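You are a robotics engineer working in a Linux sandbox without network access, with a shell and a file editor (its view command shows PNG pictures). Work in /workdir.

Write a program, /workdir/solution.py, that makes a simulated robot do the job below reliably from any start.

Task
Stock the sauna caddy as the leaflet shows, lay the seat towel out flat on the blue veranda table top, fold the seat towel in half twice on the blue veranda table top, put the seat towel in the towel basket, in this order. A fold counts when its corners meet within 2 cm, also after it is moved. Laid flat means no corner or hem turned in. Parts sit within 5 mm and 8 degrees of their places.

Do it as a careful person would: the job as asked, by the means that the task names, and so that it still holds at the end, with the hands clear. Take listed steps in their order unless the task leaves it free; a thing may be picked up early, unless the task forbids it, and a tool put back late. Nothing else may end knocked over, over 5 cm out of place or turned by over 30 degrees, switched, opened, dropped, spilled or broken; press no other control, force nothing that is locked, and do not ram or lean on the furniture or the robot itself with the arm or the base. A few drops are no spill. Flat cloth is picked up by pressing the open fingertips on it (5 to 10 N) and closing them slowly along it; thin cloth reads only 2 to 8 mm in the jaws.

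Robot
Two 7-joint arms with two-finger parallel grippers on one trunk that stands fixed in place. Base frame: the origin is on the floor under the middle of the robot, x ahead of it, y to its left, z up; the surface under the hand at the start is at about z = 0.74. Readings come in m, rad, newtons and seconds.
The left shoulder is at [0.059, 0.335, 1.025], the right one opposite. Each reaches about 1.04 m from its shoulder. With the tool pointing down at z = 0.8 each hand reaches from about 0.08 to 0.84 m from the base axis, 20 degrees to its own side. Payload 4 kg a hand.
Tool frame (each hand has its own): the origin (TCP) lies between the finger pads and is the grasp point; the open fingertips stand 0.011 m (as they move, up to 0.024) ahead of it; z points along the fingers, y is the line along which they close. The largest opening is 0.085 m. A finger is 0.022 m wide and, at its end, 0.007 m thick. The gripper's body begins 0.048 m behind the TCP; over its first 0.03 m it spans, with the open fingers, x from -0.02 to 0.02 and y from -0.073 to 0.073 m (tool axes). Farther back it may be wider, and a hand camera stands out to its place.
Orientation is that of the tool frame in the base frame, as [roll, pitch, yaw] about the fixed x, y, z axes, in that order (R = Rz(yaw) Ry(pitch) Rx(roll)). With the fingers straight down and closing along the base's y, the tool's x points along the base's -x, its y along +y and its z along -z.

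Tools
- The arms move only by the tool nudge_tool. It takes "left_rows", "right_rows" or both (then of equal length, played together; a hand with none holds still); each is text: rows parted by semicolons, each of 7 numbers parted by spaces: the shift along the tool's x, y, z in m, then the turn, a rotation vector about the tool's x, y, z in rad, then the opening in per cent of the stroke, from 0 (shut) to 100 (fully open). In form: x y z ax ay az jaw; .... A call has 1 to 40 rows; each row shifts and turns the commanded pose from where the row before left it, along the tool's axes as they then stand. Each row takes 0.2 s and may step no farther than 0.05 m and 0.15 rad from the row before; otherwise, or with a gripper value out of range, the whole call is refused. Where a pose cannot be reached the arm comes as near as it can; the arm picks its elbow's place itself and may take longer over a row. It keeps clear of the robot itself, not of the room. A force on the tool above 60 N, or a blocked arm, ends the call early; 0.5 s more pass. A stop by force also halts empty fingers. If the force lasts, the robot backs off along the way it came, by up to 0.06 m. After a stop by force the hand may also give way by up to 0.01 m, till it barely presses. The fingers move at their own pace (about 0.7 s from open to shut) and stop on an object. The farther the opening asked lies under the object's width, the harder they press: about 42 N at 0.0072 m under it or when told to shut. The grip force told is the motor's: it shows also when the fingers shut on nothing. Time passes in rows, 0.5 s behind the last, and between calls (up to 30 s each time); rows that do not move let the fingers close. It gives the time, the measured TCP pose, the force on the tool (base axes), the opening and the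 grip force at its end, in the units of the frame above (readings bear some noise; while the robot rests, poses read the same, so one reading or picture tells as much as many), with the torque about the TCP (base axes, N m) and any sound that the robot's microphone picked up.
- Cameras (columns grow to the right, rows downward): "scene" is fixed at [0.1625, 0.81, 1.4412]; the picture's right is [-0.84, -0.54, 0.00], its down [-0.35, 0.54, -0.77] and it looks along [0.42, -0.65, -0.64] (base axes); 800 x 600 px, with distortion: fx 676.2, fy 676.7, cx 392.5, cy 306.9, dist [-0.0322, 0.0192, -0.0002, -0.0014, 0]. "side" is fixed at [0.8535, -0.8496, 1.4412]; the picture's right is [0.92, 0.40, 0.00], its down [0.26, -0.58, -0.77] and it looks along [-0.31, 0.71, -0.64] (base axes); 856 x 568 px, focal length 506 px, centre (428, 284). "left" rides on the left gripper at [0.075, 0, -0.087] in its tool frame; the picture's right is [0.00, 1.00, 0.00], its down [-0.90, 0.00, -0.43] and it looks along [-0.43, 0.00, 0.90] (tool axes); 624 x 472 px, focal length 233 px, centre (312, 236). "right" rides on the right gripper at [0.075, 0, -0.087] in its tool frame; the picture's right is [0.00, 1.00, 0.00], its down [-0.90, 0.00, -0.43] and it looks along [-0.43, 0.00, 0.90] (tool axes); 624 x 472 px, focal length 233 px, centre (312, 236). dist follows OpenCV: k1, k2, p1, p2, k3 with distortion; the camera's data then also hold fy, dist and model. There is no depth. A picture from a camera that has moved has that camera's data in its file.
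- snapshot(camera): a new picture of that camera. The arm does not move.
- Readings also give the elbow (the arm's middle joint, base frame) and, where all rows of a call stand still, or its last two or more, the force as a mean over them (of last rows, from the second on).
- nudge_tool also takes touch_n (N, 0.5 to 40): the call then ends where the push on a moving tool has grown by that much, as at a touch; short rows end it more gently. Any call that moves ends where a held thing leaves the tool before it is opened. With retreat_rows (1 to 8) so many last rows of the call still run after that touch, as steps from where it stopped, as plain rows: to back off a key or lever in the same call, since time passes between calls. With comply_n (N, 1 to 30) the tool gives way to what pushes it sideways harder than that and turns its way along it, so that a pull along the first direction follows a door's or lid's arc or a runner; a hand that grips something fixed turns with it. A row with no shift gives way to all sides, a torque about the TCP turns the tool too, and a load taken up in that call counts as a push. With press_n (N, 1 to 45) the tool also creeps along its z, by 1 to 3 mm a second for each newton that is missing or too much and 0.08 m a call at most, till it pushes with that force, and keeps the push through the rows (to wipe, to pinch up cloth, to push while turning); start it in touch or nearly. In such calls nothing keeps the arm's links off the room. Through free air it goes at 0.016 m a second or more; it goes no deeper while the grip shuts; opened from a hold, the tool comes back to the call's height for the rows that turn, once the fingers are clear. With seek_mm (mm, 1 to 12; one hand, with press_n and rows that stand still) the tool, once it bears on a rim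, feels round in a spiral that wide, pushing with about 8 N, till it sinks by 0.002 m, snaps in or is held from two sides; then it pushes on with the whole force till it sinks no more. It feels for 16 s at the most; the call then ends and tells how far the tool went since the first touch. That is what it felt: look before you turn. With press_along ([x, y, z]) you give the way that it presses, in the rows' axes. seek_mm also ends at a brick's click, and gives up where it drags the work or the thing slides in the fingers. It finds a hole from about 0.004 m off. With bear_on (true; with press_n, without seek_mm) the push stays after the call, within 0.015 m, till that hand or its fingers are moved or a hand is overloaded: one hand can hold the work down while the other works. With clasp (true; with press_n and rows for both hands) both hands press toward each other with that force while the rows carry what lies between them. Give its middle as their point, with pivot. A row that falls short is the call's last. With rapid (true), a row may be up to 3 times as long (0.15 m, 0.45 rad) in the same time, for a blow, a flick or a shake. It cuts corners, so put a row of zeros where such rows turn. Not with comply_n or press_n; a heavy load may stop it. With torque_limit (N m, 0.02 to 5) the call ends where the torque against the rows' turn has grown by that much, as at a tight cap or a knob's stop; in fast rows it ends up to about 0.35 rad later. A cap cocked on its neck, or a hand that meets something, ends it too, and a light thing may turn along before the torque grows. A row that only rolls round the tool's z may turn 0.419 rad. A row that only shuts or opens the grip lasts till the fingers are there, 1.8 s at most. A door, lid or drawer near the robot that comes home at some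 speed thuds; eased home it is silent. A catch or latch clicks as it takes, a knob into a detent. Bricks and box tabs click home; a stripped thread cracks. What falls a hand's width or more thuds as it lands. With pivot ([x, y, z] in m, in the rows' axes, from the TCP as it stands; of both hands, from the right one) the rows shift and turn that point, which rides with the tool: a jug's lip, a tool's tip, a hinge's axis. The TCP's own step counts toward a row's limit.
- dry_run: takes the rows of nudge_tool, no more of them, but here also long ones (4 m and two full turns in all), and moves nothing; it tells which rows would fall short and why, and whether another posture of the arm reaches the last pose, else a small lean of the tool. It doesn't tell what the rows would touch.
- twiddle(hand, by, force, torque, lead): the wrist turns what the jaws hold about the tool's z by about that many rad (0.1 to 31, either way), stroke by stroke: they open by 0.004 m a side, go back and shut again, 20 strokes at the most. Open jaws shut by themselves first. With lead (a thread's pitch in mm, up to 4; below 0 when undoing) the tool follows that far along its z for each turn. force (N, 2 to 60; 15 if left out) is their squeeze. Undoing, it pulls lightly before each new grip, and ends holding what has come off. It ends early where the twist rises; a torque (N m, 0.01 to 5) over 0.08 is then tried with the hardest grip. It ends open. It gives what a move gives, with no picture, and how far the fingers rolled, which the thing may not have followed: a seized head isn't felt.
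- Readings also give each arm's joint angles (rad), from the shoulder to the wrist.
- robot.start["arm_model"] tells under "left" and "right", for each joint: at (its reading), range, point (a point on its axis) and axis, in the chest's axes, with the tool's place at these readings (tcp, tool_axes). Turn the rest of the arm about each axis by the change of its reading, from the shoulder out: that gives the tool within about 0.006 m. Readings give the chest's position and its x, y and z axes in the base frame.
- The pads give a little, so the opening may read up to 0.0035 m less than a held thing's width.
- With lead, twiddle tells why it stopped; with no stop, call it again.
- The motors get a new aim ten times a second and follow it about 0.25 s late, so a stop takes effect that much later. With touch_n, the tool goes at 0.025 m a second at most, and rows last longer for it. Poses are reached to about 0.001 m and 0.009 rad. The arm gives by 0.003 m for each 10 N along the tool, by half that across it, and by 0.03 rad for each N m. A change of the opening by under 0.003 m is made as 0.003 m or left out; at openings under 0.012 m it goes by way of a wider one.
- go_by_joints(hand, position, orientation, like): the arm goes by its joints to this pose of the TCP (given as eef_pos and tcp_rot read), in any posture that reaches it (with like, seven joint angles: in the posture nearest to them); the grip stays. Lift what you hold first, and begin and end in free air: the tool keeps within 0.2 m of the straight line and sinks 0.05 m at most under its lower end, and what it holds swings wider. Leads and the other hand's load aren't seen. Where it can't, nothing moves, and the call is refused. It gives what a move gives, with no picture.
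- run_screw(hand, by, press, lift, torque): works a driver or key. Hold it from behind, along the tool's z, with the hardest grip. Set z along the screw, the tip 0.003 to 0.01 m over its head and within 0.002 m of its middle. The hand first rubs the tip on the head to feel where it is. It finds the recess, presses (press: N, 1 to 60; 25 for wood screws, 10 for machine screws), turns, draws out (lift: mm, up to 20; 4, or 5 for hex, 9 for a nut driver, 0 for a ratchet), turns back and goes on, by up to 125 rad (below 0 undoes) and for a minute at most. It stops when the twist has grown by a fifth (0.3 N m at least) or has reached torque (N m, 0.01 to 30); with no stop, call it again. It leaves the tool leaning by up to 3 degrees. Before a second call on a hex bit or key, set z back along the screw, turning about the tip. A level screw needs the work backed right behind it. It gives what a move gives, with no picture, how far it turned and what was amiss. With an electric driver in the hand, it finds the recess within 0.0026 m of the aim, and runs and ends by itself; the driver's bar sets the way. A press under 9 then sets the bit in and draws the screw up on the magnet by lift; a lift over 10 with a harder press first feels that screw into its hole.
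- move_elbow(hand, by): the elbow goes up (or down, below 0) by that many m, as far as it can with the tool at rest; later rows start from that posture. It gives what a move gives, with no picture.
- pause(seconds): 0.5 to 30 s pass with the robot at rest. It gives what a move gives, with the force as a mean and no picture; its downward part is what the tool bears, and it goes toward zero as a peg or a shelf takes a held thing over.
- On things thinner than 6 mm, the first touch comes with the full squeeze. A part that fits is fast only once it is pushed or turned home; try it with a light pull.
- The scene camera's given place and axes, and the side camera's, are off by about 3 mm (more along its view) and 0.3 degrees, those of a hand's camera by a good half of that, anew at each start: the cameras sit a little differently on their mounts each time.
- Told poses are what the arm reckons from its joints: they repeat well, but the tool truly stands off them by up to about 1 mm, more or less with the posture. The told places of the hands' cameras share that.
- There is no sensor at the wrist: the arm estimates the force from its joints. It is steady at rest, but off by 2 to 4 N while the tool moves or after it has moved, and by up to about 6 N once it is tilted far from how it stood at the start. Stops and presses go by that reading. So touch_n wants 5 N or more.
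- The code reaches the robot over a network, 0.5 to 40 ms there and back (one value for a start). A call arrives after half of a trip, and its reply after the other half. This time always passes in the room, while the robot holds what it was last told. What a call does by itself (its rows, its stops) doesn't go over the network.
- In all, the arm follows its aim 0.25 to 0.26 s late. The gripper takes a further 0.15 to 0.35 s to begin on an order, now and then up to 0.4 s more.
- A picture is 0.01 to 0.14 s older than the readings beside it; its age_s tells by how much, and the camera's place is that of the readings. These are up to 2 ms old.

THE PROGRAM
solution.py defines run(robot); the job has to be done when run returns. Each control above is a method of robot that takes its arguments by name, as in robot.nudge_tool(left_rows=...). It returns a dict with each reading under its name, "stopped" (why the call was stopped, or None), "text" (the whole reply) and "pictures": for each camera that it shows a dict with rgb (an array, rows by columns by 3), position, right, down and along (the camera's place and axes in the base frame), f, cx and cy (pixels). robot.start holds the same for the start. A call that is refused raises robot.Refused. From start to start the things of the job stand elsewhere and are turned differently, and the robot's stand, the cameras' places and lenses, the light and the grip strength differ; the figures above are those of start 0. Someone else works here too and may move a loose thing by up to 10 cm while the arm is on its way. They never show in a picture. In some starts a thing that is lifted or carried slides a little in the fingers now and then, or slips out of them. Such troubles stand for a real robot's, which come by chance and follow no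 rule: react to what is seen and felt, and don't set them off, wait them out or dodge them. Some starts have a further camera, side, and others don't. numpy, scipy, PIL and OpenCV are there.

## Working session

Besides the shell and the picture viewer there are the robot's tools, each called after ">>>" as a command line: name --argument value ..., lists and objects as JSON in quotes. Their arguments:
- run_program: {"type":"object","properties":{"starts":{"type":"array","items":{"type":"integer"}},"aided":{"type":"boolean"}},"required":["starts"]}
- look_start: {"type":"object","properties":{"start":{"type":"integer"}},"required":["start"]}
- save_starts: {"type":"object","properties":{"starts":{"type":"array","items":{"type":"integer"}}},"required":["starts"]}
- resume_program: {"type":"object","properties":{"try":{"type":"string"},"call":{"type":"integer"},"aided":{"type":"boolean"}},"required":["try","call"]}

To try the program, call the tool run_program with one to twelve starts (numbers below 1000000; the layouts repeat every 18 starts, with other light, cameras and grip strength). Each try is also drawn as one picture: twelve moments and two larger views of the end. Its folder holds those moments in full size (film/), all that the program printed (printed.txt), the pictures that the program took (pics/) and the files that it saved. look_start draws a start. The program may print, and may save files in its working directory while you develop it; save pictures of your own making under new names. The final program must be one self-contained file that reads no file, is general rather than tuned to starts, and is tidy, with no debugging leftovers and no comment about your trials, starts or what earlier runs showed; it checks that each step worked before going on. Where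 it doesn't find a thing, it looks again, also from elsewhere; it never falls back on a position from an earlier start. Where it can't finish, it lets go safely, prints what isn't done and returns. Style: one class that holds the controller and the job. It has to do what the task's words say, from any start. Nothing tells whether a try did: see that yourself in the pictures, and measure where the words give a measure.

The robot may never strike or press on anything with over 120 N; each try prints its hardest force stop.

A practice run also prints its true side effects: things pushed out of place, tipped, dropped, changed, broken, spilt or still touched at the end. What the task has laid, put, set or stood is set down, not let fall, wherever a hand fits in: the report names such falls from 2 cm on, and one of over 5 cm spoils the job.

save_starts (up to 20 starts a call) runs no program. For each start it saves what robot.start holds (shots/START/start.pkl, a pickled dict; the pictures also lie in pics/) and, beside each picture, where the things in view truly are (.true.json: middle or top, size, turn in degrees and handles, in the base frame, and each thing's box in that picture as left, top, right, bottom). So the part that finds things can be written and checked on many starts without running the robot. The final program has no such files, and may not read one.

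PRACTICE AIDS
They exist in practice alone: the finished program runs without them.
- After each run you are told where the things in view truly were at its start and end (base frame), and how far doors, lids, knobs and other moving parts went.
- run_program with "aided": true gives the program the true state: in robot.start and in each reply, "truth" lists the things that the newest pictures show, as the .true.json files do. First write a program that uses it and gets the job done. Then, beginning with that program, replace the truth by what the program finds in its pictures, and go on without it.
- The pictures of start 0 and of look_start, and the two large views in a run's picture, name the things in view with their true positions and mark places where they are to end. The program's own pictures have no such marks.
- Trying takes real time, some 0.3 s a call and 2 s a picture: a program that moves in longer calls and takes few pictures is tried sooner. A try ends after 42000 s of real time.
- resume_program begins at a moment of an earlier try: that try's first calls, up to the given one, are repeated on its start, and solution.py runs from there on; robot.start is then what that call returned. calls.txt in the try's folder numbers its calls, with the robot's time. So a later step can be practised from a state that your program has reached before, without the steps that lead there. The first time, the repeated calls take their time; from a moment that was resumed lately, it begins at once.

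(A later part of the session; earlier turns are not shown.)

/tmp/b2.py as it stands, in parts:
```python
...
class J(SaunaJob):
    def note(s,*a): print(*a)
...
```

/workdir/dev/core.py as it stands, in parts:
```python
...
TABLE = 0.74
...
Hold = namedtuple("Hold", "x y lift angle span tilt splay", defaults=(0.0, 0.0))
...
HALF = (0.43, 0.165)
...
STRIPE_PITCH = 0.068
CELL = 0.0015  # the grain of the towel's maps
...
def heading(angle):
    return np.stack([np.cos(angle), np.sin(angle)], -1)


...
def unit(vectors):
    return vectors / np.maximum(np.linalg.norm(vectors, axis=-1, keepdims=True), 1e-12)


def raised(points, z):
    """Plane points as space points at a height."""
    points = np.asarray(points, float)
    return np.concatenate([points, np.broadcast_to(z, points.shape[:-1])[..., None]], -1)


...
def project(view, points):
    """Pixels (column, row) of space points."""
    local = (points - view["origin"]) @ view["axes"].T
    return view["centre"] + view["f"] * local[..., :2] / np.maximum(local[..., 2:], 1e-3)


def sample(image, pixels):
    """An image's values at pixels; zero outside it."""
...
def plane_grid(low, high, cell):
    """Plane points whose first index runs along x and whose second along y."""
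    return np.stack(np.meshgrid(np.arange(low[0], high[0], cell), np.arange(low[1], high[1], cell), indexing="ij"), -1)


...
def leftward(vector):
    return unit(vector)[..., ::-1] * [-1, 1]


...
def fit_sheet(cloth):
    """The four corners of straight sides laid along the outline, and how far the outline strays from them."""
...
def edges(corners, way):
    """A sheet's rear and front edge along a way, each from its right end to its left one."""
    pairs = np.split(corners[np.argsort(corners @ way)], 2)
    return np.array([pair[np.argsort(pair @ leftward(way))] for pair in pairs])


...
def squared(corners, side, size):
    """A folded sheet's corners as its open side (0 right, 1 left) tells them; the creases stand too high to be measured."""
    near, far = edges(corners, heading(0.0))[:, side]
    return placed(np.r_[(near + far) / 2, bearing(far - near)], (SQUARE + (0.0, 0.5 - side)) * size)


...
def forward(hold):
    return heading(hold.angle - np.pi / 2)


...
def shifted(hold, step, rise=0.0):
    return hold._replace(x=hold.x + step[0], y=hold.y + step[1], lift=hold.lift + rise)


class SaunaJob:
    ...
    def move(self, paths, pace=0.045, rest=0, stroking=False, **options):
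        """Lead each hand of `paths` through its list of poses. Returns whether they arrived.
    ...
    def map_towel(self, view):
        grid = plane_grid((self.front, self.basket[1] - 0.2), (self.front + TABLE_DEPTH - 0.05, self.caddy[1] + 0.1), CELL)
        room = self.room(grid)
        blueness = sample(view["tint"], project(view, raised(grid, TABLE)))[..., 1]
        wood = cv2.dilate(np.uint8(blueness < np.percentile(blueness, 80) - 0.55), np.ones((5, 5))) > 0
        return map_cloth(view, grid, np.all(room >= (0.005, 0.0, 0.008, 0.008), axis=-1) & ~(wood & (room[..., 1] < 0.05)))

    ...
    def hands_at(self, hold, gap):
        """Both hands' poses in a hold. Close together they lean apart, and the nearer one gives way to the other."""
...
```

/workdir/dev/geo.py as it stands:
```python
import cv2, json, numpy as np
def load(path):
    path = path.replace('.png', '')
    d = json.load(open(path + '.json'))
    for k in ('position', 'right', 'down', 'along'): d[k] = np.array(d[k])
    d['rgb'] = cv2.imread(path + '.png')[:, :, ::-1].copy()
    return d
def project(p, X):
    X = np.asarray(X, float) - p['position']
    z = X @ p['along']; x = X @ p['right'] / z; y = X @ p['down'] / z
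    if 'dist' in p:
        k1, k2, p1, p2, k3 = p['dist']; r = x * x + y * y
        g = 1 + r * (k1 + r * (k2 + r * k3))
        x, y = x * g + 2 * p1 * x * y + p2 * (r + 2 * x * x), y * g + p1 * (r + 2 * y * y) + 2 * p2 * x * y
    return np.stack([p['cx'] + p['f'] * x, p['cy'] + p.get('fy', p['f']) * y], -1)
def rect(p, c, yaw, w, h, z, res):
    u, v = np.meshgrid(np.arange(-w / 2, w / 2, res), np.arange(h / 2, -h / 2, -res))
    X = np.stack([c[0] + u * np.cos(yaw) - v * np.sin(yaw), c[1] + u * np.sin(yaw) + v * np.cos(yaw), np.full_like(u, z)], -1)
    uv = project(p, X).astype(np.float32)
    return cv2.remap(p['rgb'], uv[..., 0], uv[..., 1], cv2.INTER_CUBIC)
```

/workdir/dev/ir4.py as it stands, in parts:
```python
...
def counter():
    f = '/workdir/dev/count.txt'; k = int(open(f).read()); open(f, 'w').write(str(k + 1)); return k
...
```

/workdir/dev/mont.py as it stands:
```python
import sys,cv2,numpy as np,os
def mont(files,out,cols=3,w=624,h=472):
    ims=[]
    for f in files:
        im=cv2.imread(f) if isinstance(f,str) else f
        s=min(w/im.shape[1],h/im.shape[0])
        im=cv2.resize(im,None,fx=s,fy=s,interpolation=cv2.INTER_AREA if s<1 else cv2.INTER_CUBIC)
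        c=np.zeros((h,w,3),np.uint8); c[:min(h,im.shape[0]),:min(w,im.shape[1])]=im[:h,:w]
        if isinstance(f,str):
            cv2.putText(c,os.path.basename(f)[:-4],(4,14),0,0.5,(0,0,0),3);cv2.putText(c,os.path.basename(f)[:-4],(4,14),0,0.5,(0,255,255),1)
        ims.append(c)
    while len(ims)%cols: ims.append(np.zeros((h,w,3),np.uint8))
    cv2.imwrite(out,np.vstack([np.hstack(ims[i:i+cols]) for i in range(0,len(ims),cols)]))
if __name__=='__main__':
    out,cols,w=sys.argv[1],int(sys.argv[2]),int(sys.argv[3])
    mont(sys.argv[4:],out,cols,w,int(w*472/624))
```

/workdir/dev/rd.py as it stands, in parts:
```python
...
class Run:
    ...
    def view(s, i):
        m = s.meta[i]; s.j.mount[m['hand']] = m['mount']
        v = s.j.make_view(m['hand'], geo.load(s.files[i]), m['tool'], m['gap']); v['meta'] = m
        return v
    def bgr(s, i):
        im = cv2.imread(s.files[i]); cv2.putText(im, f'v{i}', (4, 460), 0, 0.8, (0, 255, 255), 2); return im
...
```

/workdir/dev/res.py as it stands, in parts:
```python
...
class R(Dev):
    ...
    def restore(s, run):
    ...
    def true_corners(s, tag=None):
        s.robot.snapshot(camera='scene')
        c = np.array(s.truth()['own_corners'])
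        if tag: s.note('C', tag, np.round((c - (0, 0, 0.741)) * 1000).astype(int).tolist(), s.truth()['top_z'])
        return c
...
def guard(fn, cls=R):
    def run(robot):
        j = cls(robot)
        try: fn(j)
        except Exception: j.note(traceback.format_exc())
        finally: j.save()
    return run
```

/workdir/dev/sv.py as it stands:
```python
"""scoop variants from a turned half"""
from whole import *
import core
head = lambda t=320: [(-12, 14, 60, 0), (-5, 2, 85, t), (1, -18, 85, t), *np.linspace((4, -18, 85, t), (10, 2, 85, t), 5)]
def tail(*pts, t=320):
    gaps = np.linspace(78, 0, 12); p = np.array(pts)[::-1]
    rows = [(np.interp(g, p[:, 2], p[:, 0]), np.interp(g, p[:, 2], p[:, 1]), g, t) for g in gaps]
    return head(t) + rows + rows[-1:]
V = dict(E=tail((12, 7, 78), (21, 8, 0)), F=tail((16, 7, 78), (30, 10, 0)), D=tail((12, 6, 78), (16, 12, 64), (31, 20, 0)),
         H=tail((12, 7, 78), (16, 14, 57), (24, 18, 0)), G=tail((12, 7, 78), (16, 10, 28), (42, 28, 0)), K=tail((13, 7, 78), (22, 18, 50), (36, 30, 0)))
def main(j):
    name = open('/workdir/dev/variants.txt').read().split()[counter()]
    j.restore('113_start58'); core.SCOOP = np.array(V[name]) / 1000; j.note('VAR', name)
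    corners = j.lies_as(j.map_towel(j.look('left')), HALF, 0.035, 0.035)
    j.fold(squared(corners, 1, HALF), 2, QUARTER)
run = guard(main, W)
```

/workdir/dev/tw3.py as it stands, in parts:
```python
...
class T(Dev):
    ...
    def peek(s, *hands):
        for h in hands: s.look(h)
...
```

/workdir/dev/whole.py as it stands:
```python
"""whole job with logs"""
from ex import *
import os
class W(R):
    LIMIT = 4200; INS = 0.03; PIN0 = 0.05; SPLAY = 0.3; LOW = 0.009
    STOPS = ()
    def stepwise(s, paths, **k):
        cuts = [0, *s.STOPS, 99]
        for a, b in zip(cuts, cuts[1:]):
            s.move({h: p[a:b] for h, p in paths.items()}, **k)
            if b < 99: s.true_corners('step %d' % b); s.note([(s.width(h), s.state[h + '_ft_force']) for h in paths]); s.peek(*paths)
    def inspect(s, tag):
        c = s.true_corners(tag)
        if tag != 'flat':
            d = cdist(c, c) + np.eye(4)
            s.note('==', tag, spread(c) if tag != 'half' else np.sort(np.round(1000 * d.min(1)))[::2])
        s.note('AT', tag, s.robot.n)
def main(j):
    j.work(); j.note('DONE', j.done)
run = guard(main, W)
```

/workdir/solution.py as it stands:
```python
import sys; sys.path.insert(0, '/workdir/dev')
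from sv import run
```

>>> resume_program --try "130_start58" --call 266 --aided true

```text
start 58: the program ran to its end; ended at 496 s after 36 calls; force stops 0; side effects: none; picture: runs/135_start58/film.png
truly, at the start (base frame, m): sauna caddy middle [0.492, 0.472, 0.751], turned 64.0 degrees; brown scent bottle middle [0.674, 0.213, 0.785], turned 88.0 degrees; green scent bottle middle [0.622, 0.141, 0.785], turned -108.0 degrees; grey scent bottle middle [0.534, 0.16, 0.785], turned 113.0 degrees; foot balm pot middle [0.396, 0.123, 0.766], turned 169.0 degrees; round yellow soap middle [0.348, 0.047, 0.758], turned -174.0 degrees; round bath brush middle [0.362, 0.207, 0.773], turned -112.0 degrees; berry cordial can middle [0.523, 0.257, 0.786], turned -95.0 degrees; berry cordial can middle [0.642, 0.049, 0.786], turned -125.0 degrees; seat towel middle [0.446, -0.065, 0.759], its own corners [[0.456, 0.04, 0.741], [0.511, -0.108, 0.741], [0.392, -0.18, 0.742], [0.347, -0.013, 0.756]], 27% lying open; blue veranda table top top [0.62, 0.0, 0.74], turned -90.0 degrees; towel basket top [0.488, -0.379, 0.745], turned -107.0 degrees; towel basket middle [0.488, -0.379, 0.76], turned -107.0 degrees; sauna caddy leaflet middle [0.845, 0.383, 0.873], turned -89.0 degrees
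truly, at the end (base frame, m): sauna caddy middle [0.492, 0.472, 0.751], turned 64.0 degrees; brown scent bottle middle [0.438, 0.459, 0.793], turned 57.0 degrees; green scent bottle middle [0.467, 0.523, 0.793], turned -4.0 degrees; grey scent bottle middle [0.506, 0.426, 0.793], turned 113.0 degrees; foot balm pot middle [0.537, 0.488, 0.774], turned 168.0 degrees; round yellow soap middle [0.576, 0.392, 0.766], turned -174.0 degrees; round bath brush middle [0.606, 0.454, 0.781], turned -112.0 degrees; berry cordial can middle [0.369, 0.492, 0.794], turned -94.0 degrees; berry cordial can middle [0.399, 0.556, 0.794], turned 167.0 degrees; seat towel middle [0.587, 0.003, 0.744], its own corners [[0.692, 0.088, 0.746], [0.686, 0.085, 0.744], [0.69, 0.08, 0.741], [0.682, 0.081, 0.751]], 25% lying open; blue veranda table top top [0.62, 0.0, 0.74], turned -90.0 degrees; towel basket top [0.488, -0.379, 0.745], turned -107.0 degrees; towel basket middle [0.488, -0.379, 0.76], turned -107.0 degrees
```

```bash
cd /workdir && for d in runs/13[345]_start58; do grep "VAR\|C \|scooped\|slip\|lean\|==\|sheet\|Trace" $d/log.txt | cut -d' ' -f5- | cut -c1-150; done
```

```text
VAR D
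sheet [ 7.  3. -1. -3.] stray 5.4 area 1.019
C pulled [[252, 74, 0], [687, 85, 6], [690, 82, 1], [259, 74, -1]] 0.759
scooped [0.0023, 0.0031] None
C scooped [[283, 82, 46], [684, 84, 6], [687, 80, 1], [286, 74, 35]] 0.787
C over [[599, 87, 149], [684, 84, 6], [687, 80, 1], [595, 79, 142]] 0.895
slip [[1.0, 2.0], [0.0, -2.0]]
lean 1.0 [0.0023, 0.0031] [ 0.6605 -0.0022  0.0138  1.5681  0.1292 -0.55    0.3   ]
C down [[668, 89, 35], [685, 80, 7], [689, 76, 3], [664, 79, 29]] 0.785
C let right [[669, 92, 34], [684, 82, 8], [689, 78, 3], [665, 83, 27]] 0.781
C let left [[704, 72, 1], [685, 84, 4], [689, 80, 2], [685, 80, 13]] 0.769
C quarter [[704, 72, 1], [685, 84, 4], [689, 80, 2], [685, 80, 13]] 0.769
== quarter 23
sheet [-0.  0. -0.  4.] stray 9.1 area 1.025
VAR H
sheet [ 7.  3. -1. -3.] stray 5.3 area 1.021
C pulled [[253, 73, 1], [688, 84, 6], [692, 80, 2], [260, 74, 0]] 0.759
scooped [0.0023, 0.0031] None
C scooped [[276, 83, 41], [684, 83, 6], [687, 80, 1], [278, 75, 31]] 0.782
C over [[597, 88, 150], [683, 83, 6], [686, 80, 2], [593, 80, 143]] 0.896
slip [[0.0, 1.0], [-1.0, -2.0]]
lean 1.0 [0.0023, 0.0031] [ 0.6587 -0.0032  0.0138  1.5629  0.1292 -0.55    0.3   ]
C down [[667, 87, 33], [685, 82, 6], [689, 78, 3], [663, 77, 27]] 0.783
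C let right [[668, 89, 32], [685, 82, 6], [689, 78, 3], [664, 80, 27]] 0.78
C let left [[709, 80, 0], [685, 83, 4], [689, 79, 0], [696, 78, 7]] 0.76
C quarter [[709, 80, 0], [685, 83, 4], [689, 79, 0], [696, 78, 7]] 0.76
== quarter 24
sheet [0. 1. 9. 5.] stray 8.6 area 1.047
VAR K
sheet [ 7.  3. -1. -3.] stray 5.3 area 1.021
C pulled [[252, 74, 0], [687, 83, 6], [691, 80, 1], [259, 74, -1]] 0.76
scooped [0.0023, 0.0075] None
C scooped [[289, 80, 53], [687, 83, 6], [690, 80, 1], [291, 73, 44]] 0.794
C over [[599, 87, 145], [686, 83, 6], [690, 80, 2], [596, 79, 139]] 0.887
slip [[3.0, 2.0], [2.0, -2.0]]
lean 1.0 [0.0023, 0.0081] [ 0.6641 -0.0022  0.0138  1.5681  0.1292 -0.55    0.3   ]
C down [[671, 87, 32], [686, 85, 5], [690, 80, 3], [667, 78, 28]] 0.778
C let right [[671, 89, 32], [686, 84, 5], [690, 80, 3], [668, 81, 28]] 0.779
C let left [[692, 88, 5], [686, 85, 3], [690, 80, 0], [682, 81, 10]] 0.764
C quarter [[692, 88, 5], [686, 85, 3], [690, 80, 0], [682, 81, 10]] 0.764
== quarter 13
sheet [ 3.  4. -2.  1.] stray 4.0 area 1.036
```

```bash
cd /workdir && grep -n "C down" runs/13[345]_start58/log.txt | cut -c1-70; cat > dev/lv.py <<'E'
"""release variants from the landed state"""
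from whole import *
import core
def main(j):
    run, order, path = eval(open('/workdir/dev/variants.txt').read())[counter()]
    j.restore('113_start58'); j.note('VAR', run, order, path)
    log = open(f'/workdir/runs/{run}/log.txt').read()
    j.hold = Hold(*np.array(re.findall(r'lean \S+ \[.*?\] \[(.*?)\]', log)[-1].split(), float)); j.twist = {"left": np.pi, "right": -2 * np.pi}
    j.goal.update(j.hands_at(j.hold, 0.0)); j.true_corners('down'); way = forward(j.hold)
    for hands in order:
        for ahead, rise, gap in path:
            p = j.hands_at(shifted(j.hold, ahead / 1000 * way, rise / 1000), gap / 1000)
            j.move({h: [p[h]] for h in hands}, rest=3 * (gap / 1000 != j.goal[hands[0]].gap), pace=0.012)
            if 'left' in hands: j.true_corners(f'{ahead} {rise} {gap}'); j.peek('left')
run = guard(main, W)
E
echo "[('134_start58', [['right'], ['left']], [(0,0,22),(6,1,22),(12,2,22),(18,4,22),(25,7,22),(28,30,22)])]" > dev/variants.txt; echo 0 > dev/count.txt; printf "import sys; sys.path.insert(0, '/workdir/dev')\nfrom lv import run\n" > solution.py && python3 -c "import solution"
```

```text
runs/133_start58/log.txt:19:[21 v6 t477 r91] C down [[668, 89, 35], [6
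runs/134_start58/log.txt:19:[21 v6 t477 r94] C down [[667, 87, 33], [6
runs/135_start58/log.txt:19:[21 v6 t477 r85] C down [[671, 87, 32], [6
```

>>> resume_program --try "134_start58" --call 287 --aided true

```text
start 58: the program ran to its end; ended at 488 s after 25 calls; force stops 0; side effects: none; picture: runs/136_start58/film.png
truly, at the start (base frame, m): sauna caddy middle [0.492, 0.472, 0.751], turned 64.0 degrees; brown scent bottle middle [0.674, 0.213, 0.785], turned 88.0 degrees; green scent bottle middle [0.622, 0.141, 0.785], turned -108.0 degrees; grey scent bottle middle [0.534, 0.16, 0.785], turned 113.0 degrees; foot balm pot middle [0.396, 0.123, 0.766], turned 169.0 degrees; round yellow soap middle [0.348, 0.047, 0.758], turned -174.0 degrees; round bath brush middle [0.362, 0.207, 0.773], turned -112.0 degrees; berry cordial can middle [0.523, 0.257, 0.786], turned -95.0 degrees; berry cordial can middle [0.642, 0.049, 0.786], turned -125.0 degrees; seat towel middle [0.446, -0.065, 0.759], its own corners [[0.456, 0.04, 0.741], [0.511, -0.108, 0.741], [0.392, -0.18, 0.742], [0.347, -0.013, 0.756]], 27% lying open; blue veranda table top top [0.62, 0.0, 0.74], turned -90.0 degrees; towel basket top [0.488, -0.379, 0.745], turned -107.0 degrees; towel basket middle [0.488, -0.379, 0.76], turned -107.0 degrees; sauna caddy leaflet middle [0.845, 0.383, 0.873], turned -89.0 degrees
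truly, at the end (base frame, m): sauna caddy middle [0.492, 0.472, 0.751], turned 64.0 degrees; brown scent bottle middle [0.438, 0.459, 0.793], turned 57.0 degrees; green scent bottle middle [0.467, 0.523, 0.793], turned -4.0 degrees; grey scent bottle middle [0.506, 0.426, 0.793], turned 113.0 degrees; foot balm pot middle [0.537, 0.488, 0.774], turned 168.0 degrees; round yellow soap middle [0.576, 0.392, 0.766], turned -174.0 degrees; round bath brush middle [0.606, 0.454, 0.781], turned -112.0 degrees; berry cordial can middle [0.369, 0.492, 0.794], turned -94.0 degrees; berry cordial can middle [0.399, 0.556, 0.794], turned 167.0 degrees; seat towel middle [0.592, 0.002, 0.745], its own corners [[0.709, 0.079, 0.741], [0.685, 0.083, 0.745], [0.689, 0.079, 0.743], [0.696, 0.078, 0.748]], 26% lying open; blue veranda table top top [0.62, 0.0, 0.74], turned -90.0 degrees; towel basket top [0.488, -0.379, 0.745], turned -107.0 degrees; sauna caddy leaflet middle [0.845, 0.383, 0.873], turned -89.0 degrees; towel basket middle [0.488, -0.379, 0.76], turned -107.0 degrees
```

```bash
cd /workdir && tail -n +6 runs/136_start58/log.txt | cut -c1-150; python3 dev/rd.py runs/136_start58 3 624 0:6
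```

```text
[0 v-1 t477 r0] VAR 134_start58 [['right'], ['left']] [(0, 0, 22), (6, 1, 22), (12, 2, 22), (18, 4, 22), (25, 7, 22), (28, 30, 22)]
[1 v-1 t477 r1] C down [[667, 87, 33], [685, 82, 6], [689, 78, 3], [663, 77, 27]] 0.783
[9 v-1 t484 r32] C 0 0 22 [[667, 86, 40], [685, 83, 5], [689, 78, 3], [665, 79, 39]] 0.781
[12 v0 t485 r37] C 6 1 22 [[674, 86, 40], [685, 83, 5], [689, 78, 3], [672, 78, 40]] 0.781
[15 v1 t486 r42] C 12 2 22 [[680, 84, 42], [685, 83, 5], [689, 79, 2], [679, 76, 40]] 0.783
[18 v2 t486 r47] C 18 4 22 [[685, 83, 40], [685, 83, 5], [689, 79, 2], [682, 76, 38]] 0.781
[21 v3 t487 r51] C 25 7 22 [[693, 83, 32], [685, 83, 5], [689, 79, 2], [688, 77, 32]] 0.773
[24 v4 t488 r57] C 28 30 22 [[709, 79, 0], [685, 83, 4], [689, 79, 2], [696, 78, 7]] 0.76
```

View /workdir/v/a.png

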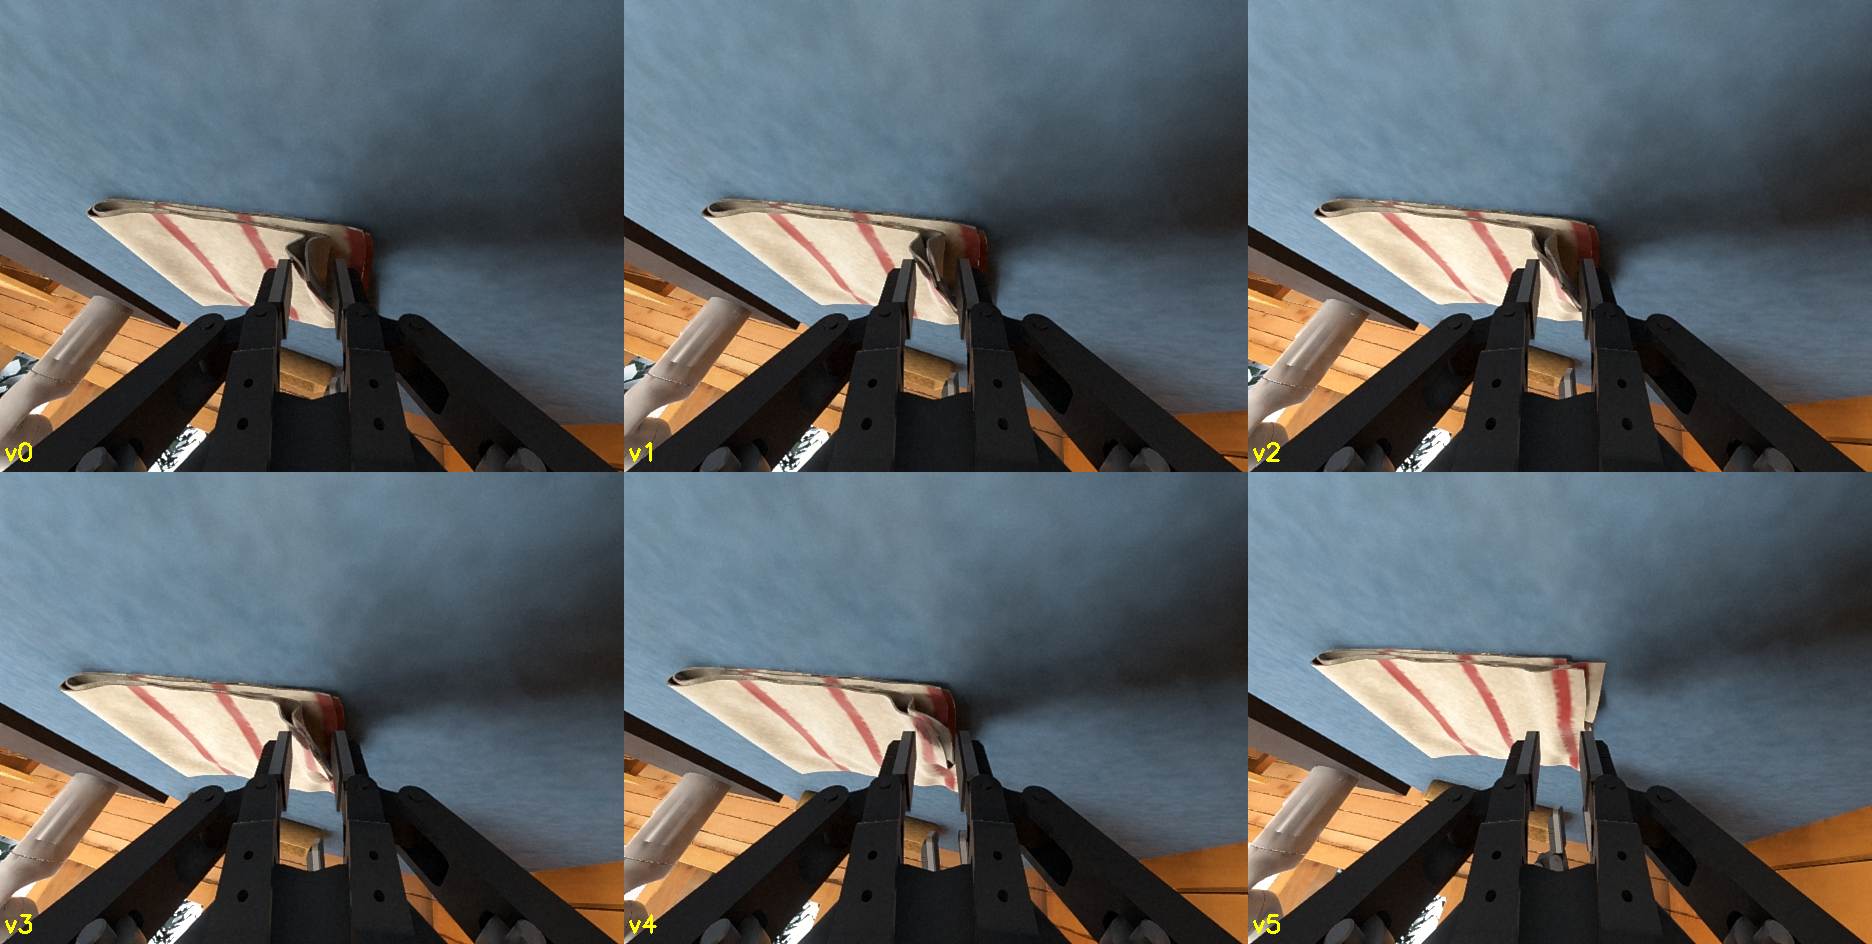

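```bash
cd /workdir/dev && cat > cr.py <<'E'
"""crease and landing pictures of fold 2"""
from rd import *
from whole import W
import re
ims = []
for name in sys.argv[1:]:
    r = Run(name + '*'); j = r.j; j.note = lambda *a: 0; W.restore(j, '113_start58'); log = open(r.d + '/log.txt').read()
    i = int(re.findall(r'v(\d+) .*C quarter', log)[-1]); v = r.view(i)
    c = fit_sheet(j.map_towel(v))[0]; print(name, np.round(1000 * edges(c, heading(0.0))).tolist(), re.findall(r'C quarter (.*)', log)[-1])
    k = int(re.findall(r'v(\d+) .*C down', log[:log.index('C quarter')])[-1])
    for n in (k - 1, k + 1, k + 2): ims.append(cv2.resize(r.bgr(n)[60:380, 40 + 120 * (n == k + 2):464 + 120 * (n == k + 2)], (480, 360)))
    g = plane_grid((0.46, -0.135), (0.73, 0.135), 0.00075); im = sample(v['rgb'], project(v, raised(g, TABLE + .005))).transpose(1, 0, 2)[::-1, :, ::-1]
    ims.append(cv2.copyMakeBorder(np.uint8(255 * im[:360, :360]), 0, 0, 60, 60, cv2.BORDER_CONSTANT))
mont(ims, '/workdir/v/a.png', 4, 480, 360)
E
python3 cr.py 130 133 134 135
```

```text
130 [[[475.0, -87.0], [479.0, 80.0]], [[702.0, -93.0], [684.0, 73.0]]] [[680, 82, 8], [675, 73, 4], [679, 69, 0], [674, 75, 11]] 0.762
133 [[[487.0, -87.0], [482.0, 81.0]], [[702.0, -82.0], [697.0, 84.0]]] [[704, 72, 1], [685, 84, 4], [689, 80, 2], [685, 80, 13]] 0.769
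134 [[[486.0, -86.0], [484.0, 83.0]], [[701.0, -82.0], [708.0, 83.0]]] [[709, 80, 0], [685, 83, 4], [689, 79, 0], [696, 78, 7]] 0.76
135 [[[478.0, -85.0], [480.0, 81.0]], [[695.0, -81.0], [693.0, 88.0]]] [[692, 88, 5], [686, 85, 3], [690, 80, 0], [682, 81, 10]] 0.764
```

View /workdir/v/a.png

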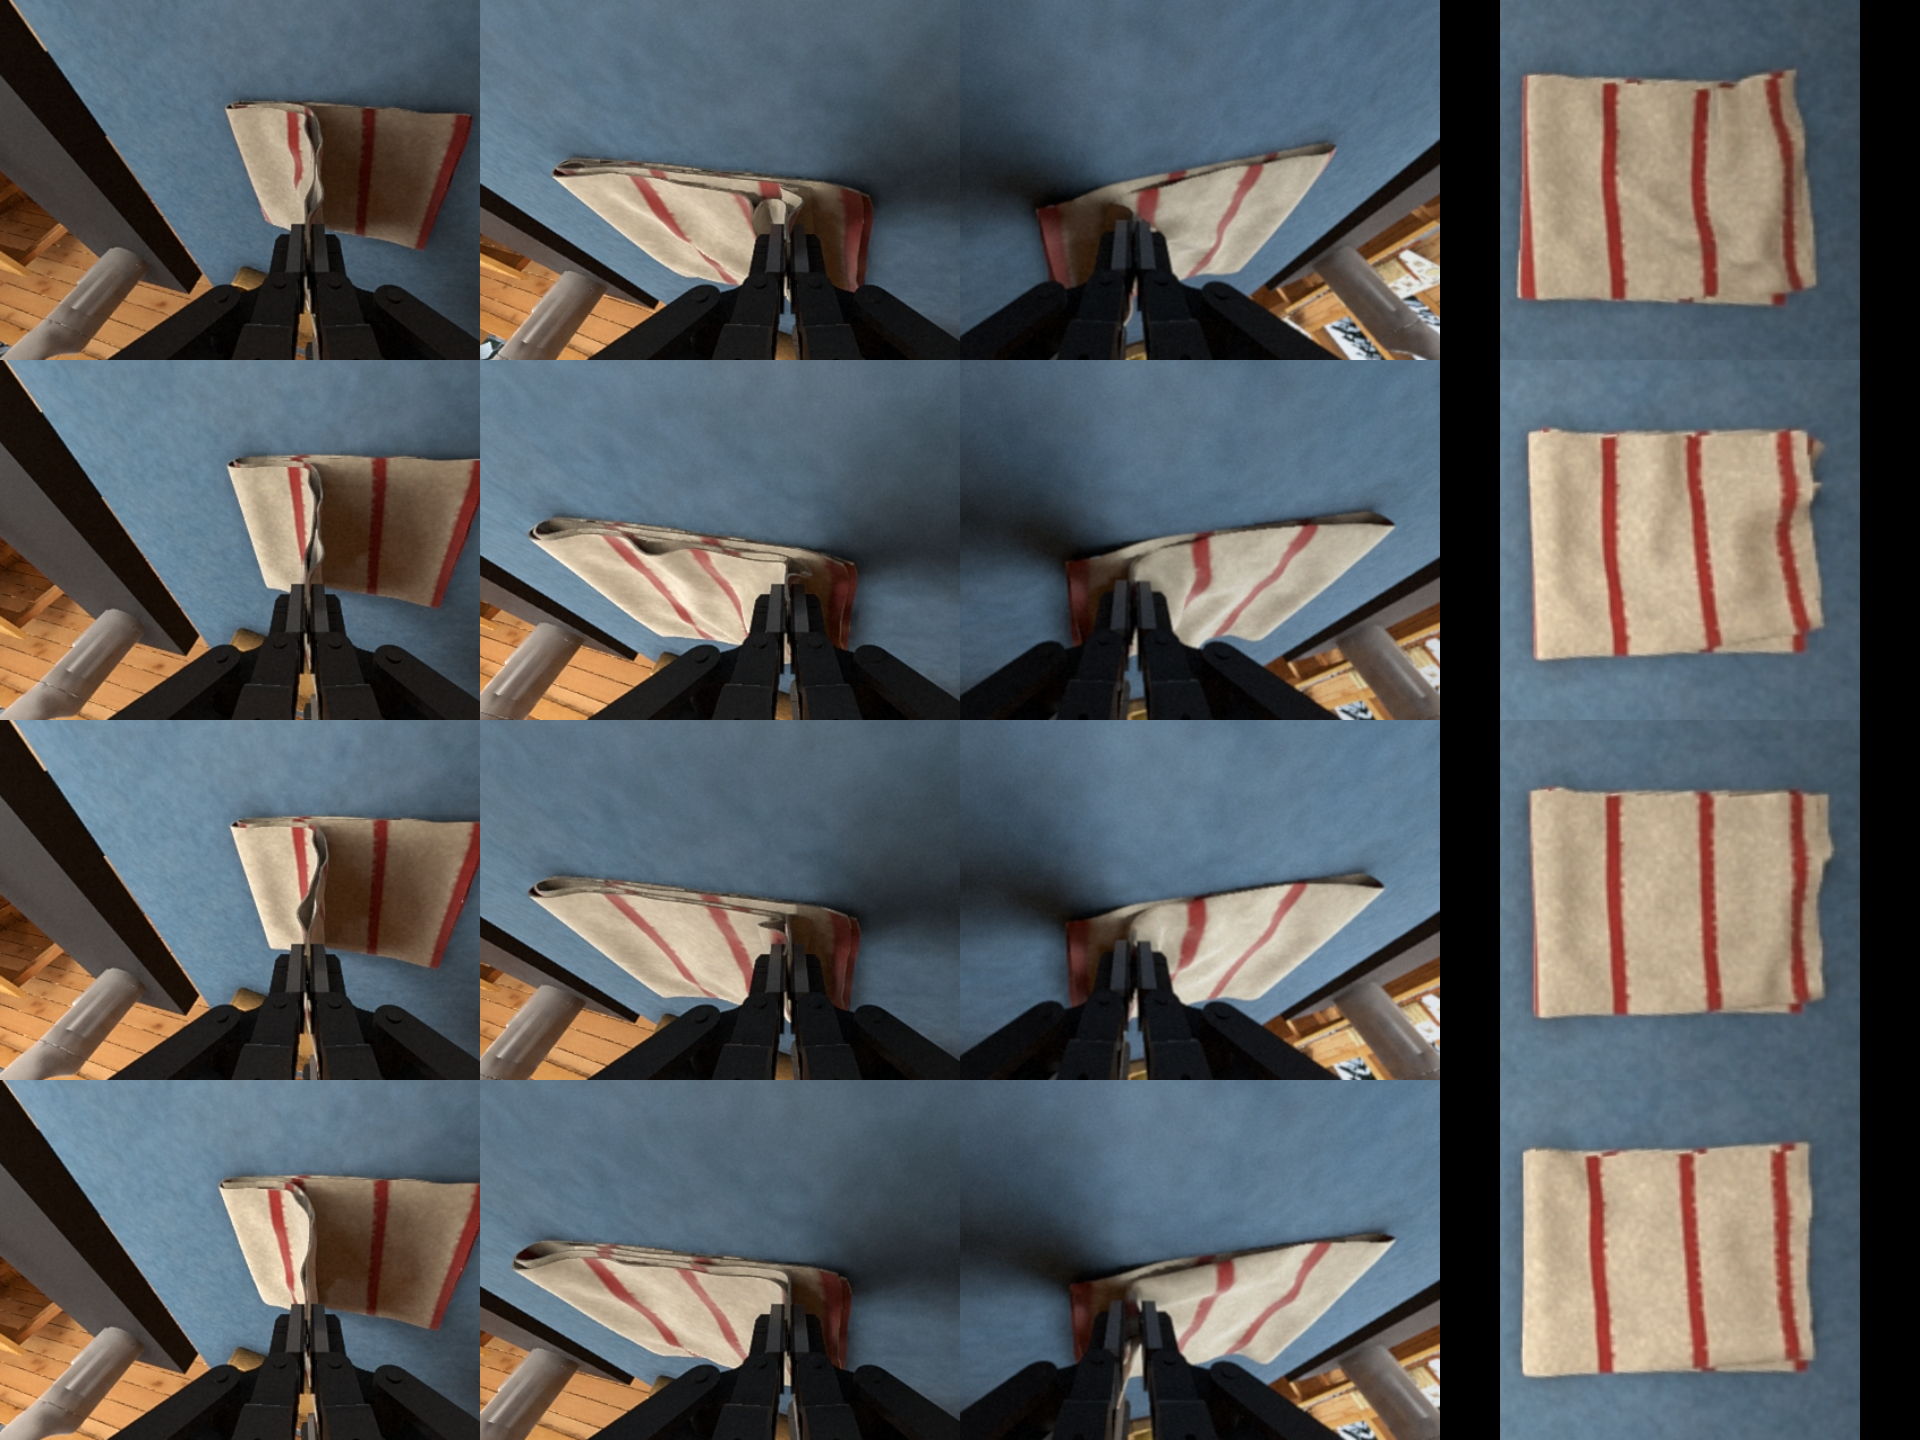

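```bash
cd /workdir/dev && cat > stp.py <<'E'
"""stripe geometry"""
from rd import *
from whole import W
import re
for d in sorted(glob.glob('/workdir/runs/127_*')) + ['/workdir/runs/130_start58']:
    log = open(d + '/log.txt').read()
    if 'STEP fold 2' not in log: continue
    r = Run(d); j = r.j; j.note = lambda *a: 0; W.restore(j, d.split('/')[-1])
    i = int(re.findall(r'v(\d+) .*STEP fold 1', log)[-1]); cloth = j.map_towel(r.view(i)); c = fit_sheet(cloth)[0]
    e = edges(c, heading(0.0)).mean(0); u = (cloth.origin + CELL * np.argwhere(cloth.red) - c.mean(0)) @ unit(e[0] - e[1])
    ph = lambda u: np.angle(np.exp(2j * np.pi * u / STRIPE_PITCH).sum()) * STRIPE_PITCH / (2 * np.pi)
    k = np.round((u - ph(u)) / STRIPE_PITCH); pos = [round(1000 * u[k == n].mean(), 1) for n in range(-3, 4)]
    i = int(re.findall(r'v(\d+) .*STEP fold 2', log)[-1]); cloth = j.map_towel(r.view(i)); c = squared(fit_sheet(cloth)[0], 1, HALF)
    e = edges(c, heading(0.0))[:, 1]; p = cloth.origin + CELL * np.argwhere(cloth.red) - c.mean(0); u2 = p @ unit(e[1] - e[0])
    C = np.array(eval(re.findall(r'C half (\[.*\])', log)[-1]))
    print(d[-2:], round(1000 * ph(u), 1), np.array(pos), 'half', round(1000 * ph(u2), 1), round(1000 * ph(u2[p @ leftward(e[1] - e[0]) > 0.03]), 1), C[np.argsort(C[:, 0])][:, [0, 2]].tolist())
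E
python3 stp.py
```

```text
72 6.0 [-198.5 -131.3  -62.1    5.8   75.1  142.8  210.1] half 2.7 3.1 [[384, 0], [385, 4], [812, 0], [816, 2]]
73 -3.9 [-208.3 -140.3  -73.4   -4.1   63.5  133.3  202.2] half -7.1 -6.4 [[341, 0], [344, 1], [765, 9], [766, 0]]
75 5.1 [-201.7 -133.4  -63.3    4.7   74.4  142.7  212. ] half 2.8 1.8 [[283, 0], [292, 0], [714, 0], [722, 0]]
77 6.4 [-198.5 -130.7  -61.2    6.2   75.   142.9  211.1] half 2.5 3.4 [[336, 5], [342, 0], [758, 0], [766, 9]]
78 5.4 [-198.4 -131.8  -63.1    4.4   73.8  142.2  210.7] half 2.9 3.3 [[237, 5], [239, 6], [668, 0], [671, 2]]
80 6.1 [-197.2 -130.4  -61.9    4.9   74.4  142.9  210.5] half 3.6 3.4 [[282, 1], [287, 0], [713, 10], [715, 10]]
81 6.7 [-199.4 -131.5  -61.8    6.    75.9  144.6  213.4] half 3.9 2.7 [[332, 1], [335, 0], [759, 14], [765, 0]]
84 5.1 [-197.3 -130.7  -63.1    3.6   73.   141.2  209.1] half 1.6 1.4 [[240, 0], [240, 11], [664, 9], [665, 15]]
87 4.7 [-201.6 -133.4  -63.4    4.5   74.   142.3  210.5] half 2.5 3.2 [[389, 1], [389, 3], [813, 10], [813, 17]]
88 6.6 [-198.6 -131.2  -61.5    6.2   75.7  143.8  211.7] half 0.6 -0.1 [[233, 2], [238, 0], [659, 2], [665, 0]]
58 6.9 [-198.6 -130.8  -61.     6.6   76.3  144.6  211.8] half 1.3 0.6 [[280, 2], [286, 0], [709, 5], [712, 0]]
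```

```bash
cd /workdir && python3 dev/rd.py runs/130_start58 3 624 3 5 7 4 6 8
```

```text
(no output)
```

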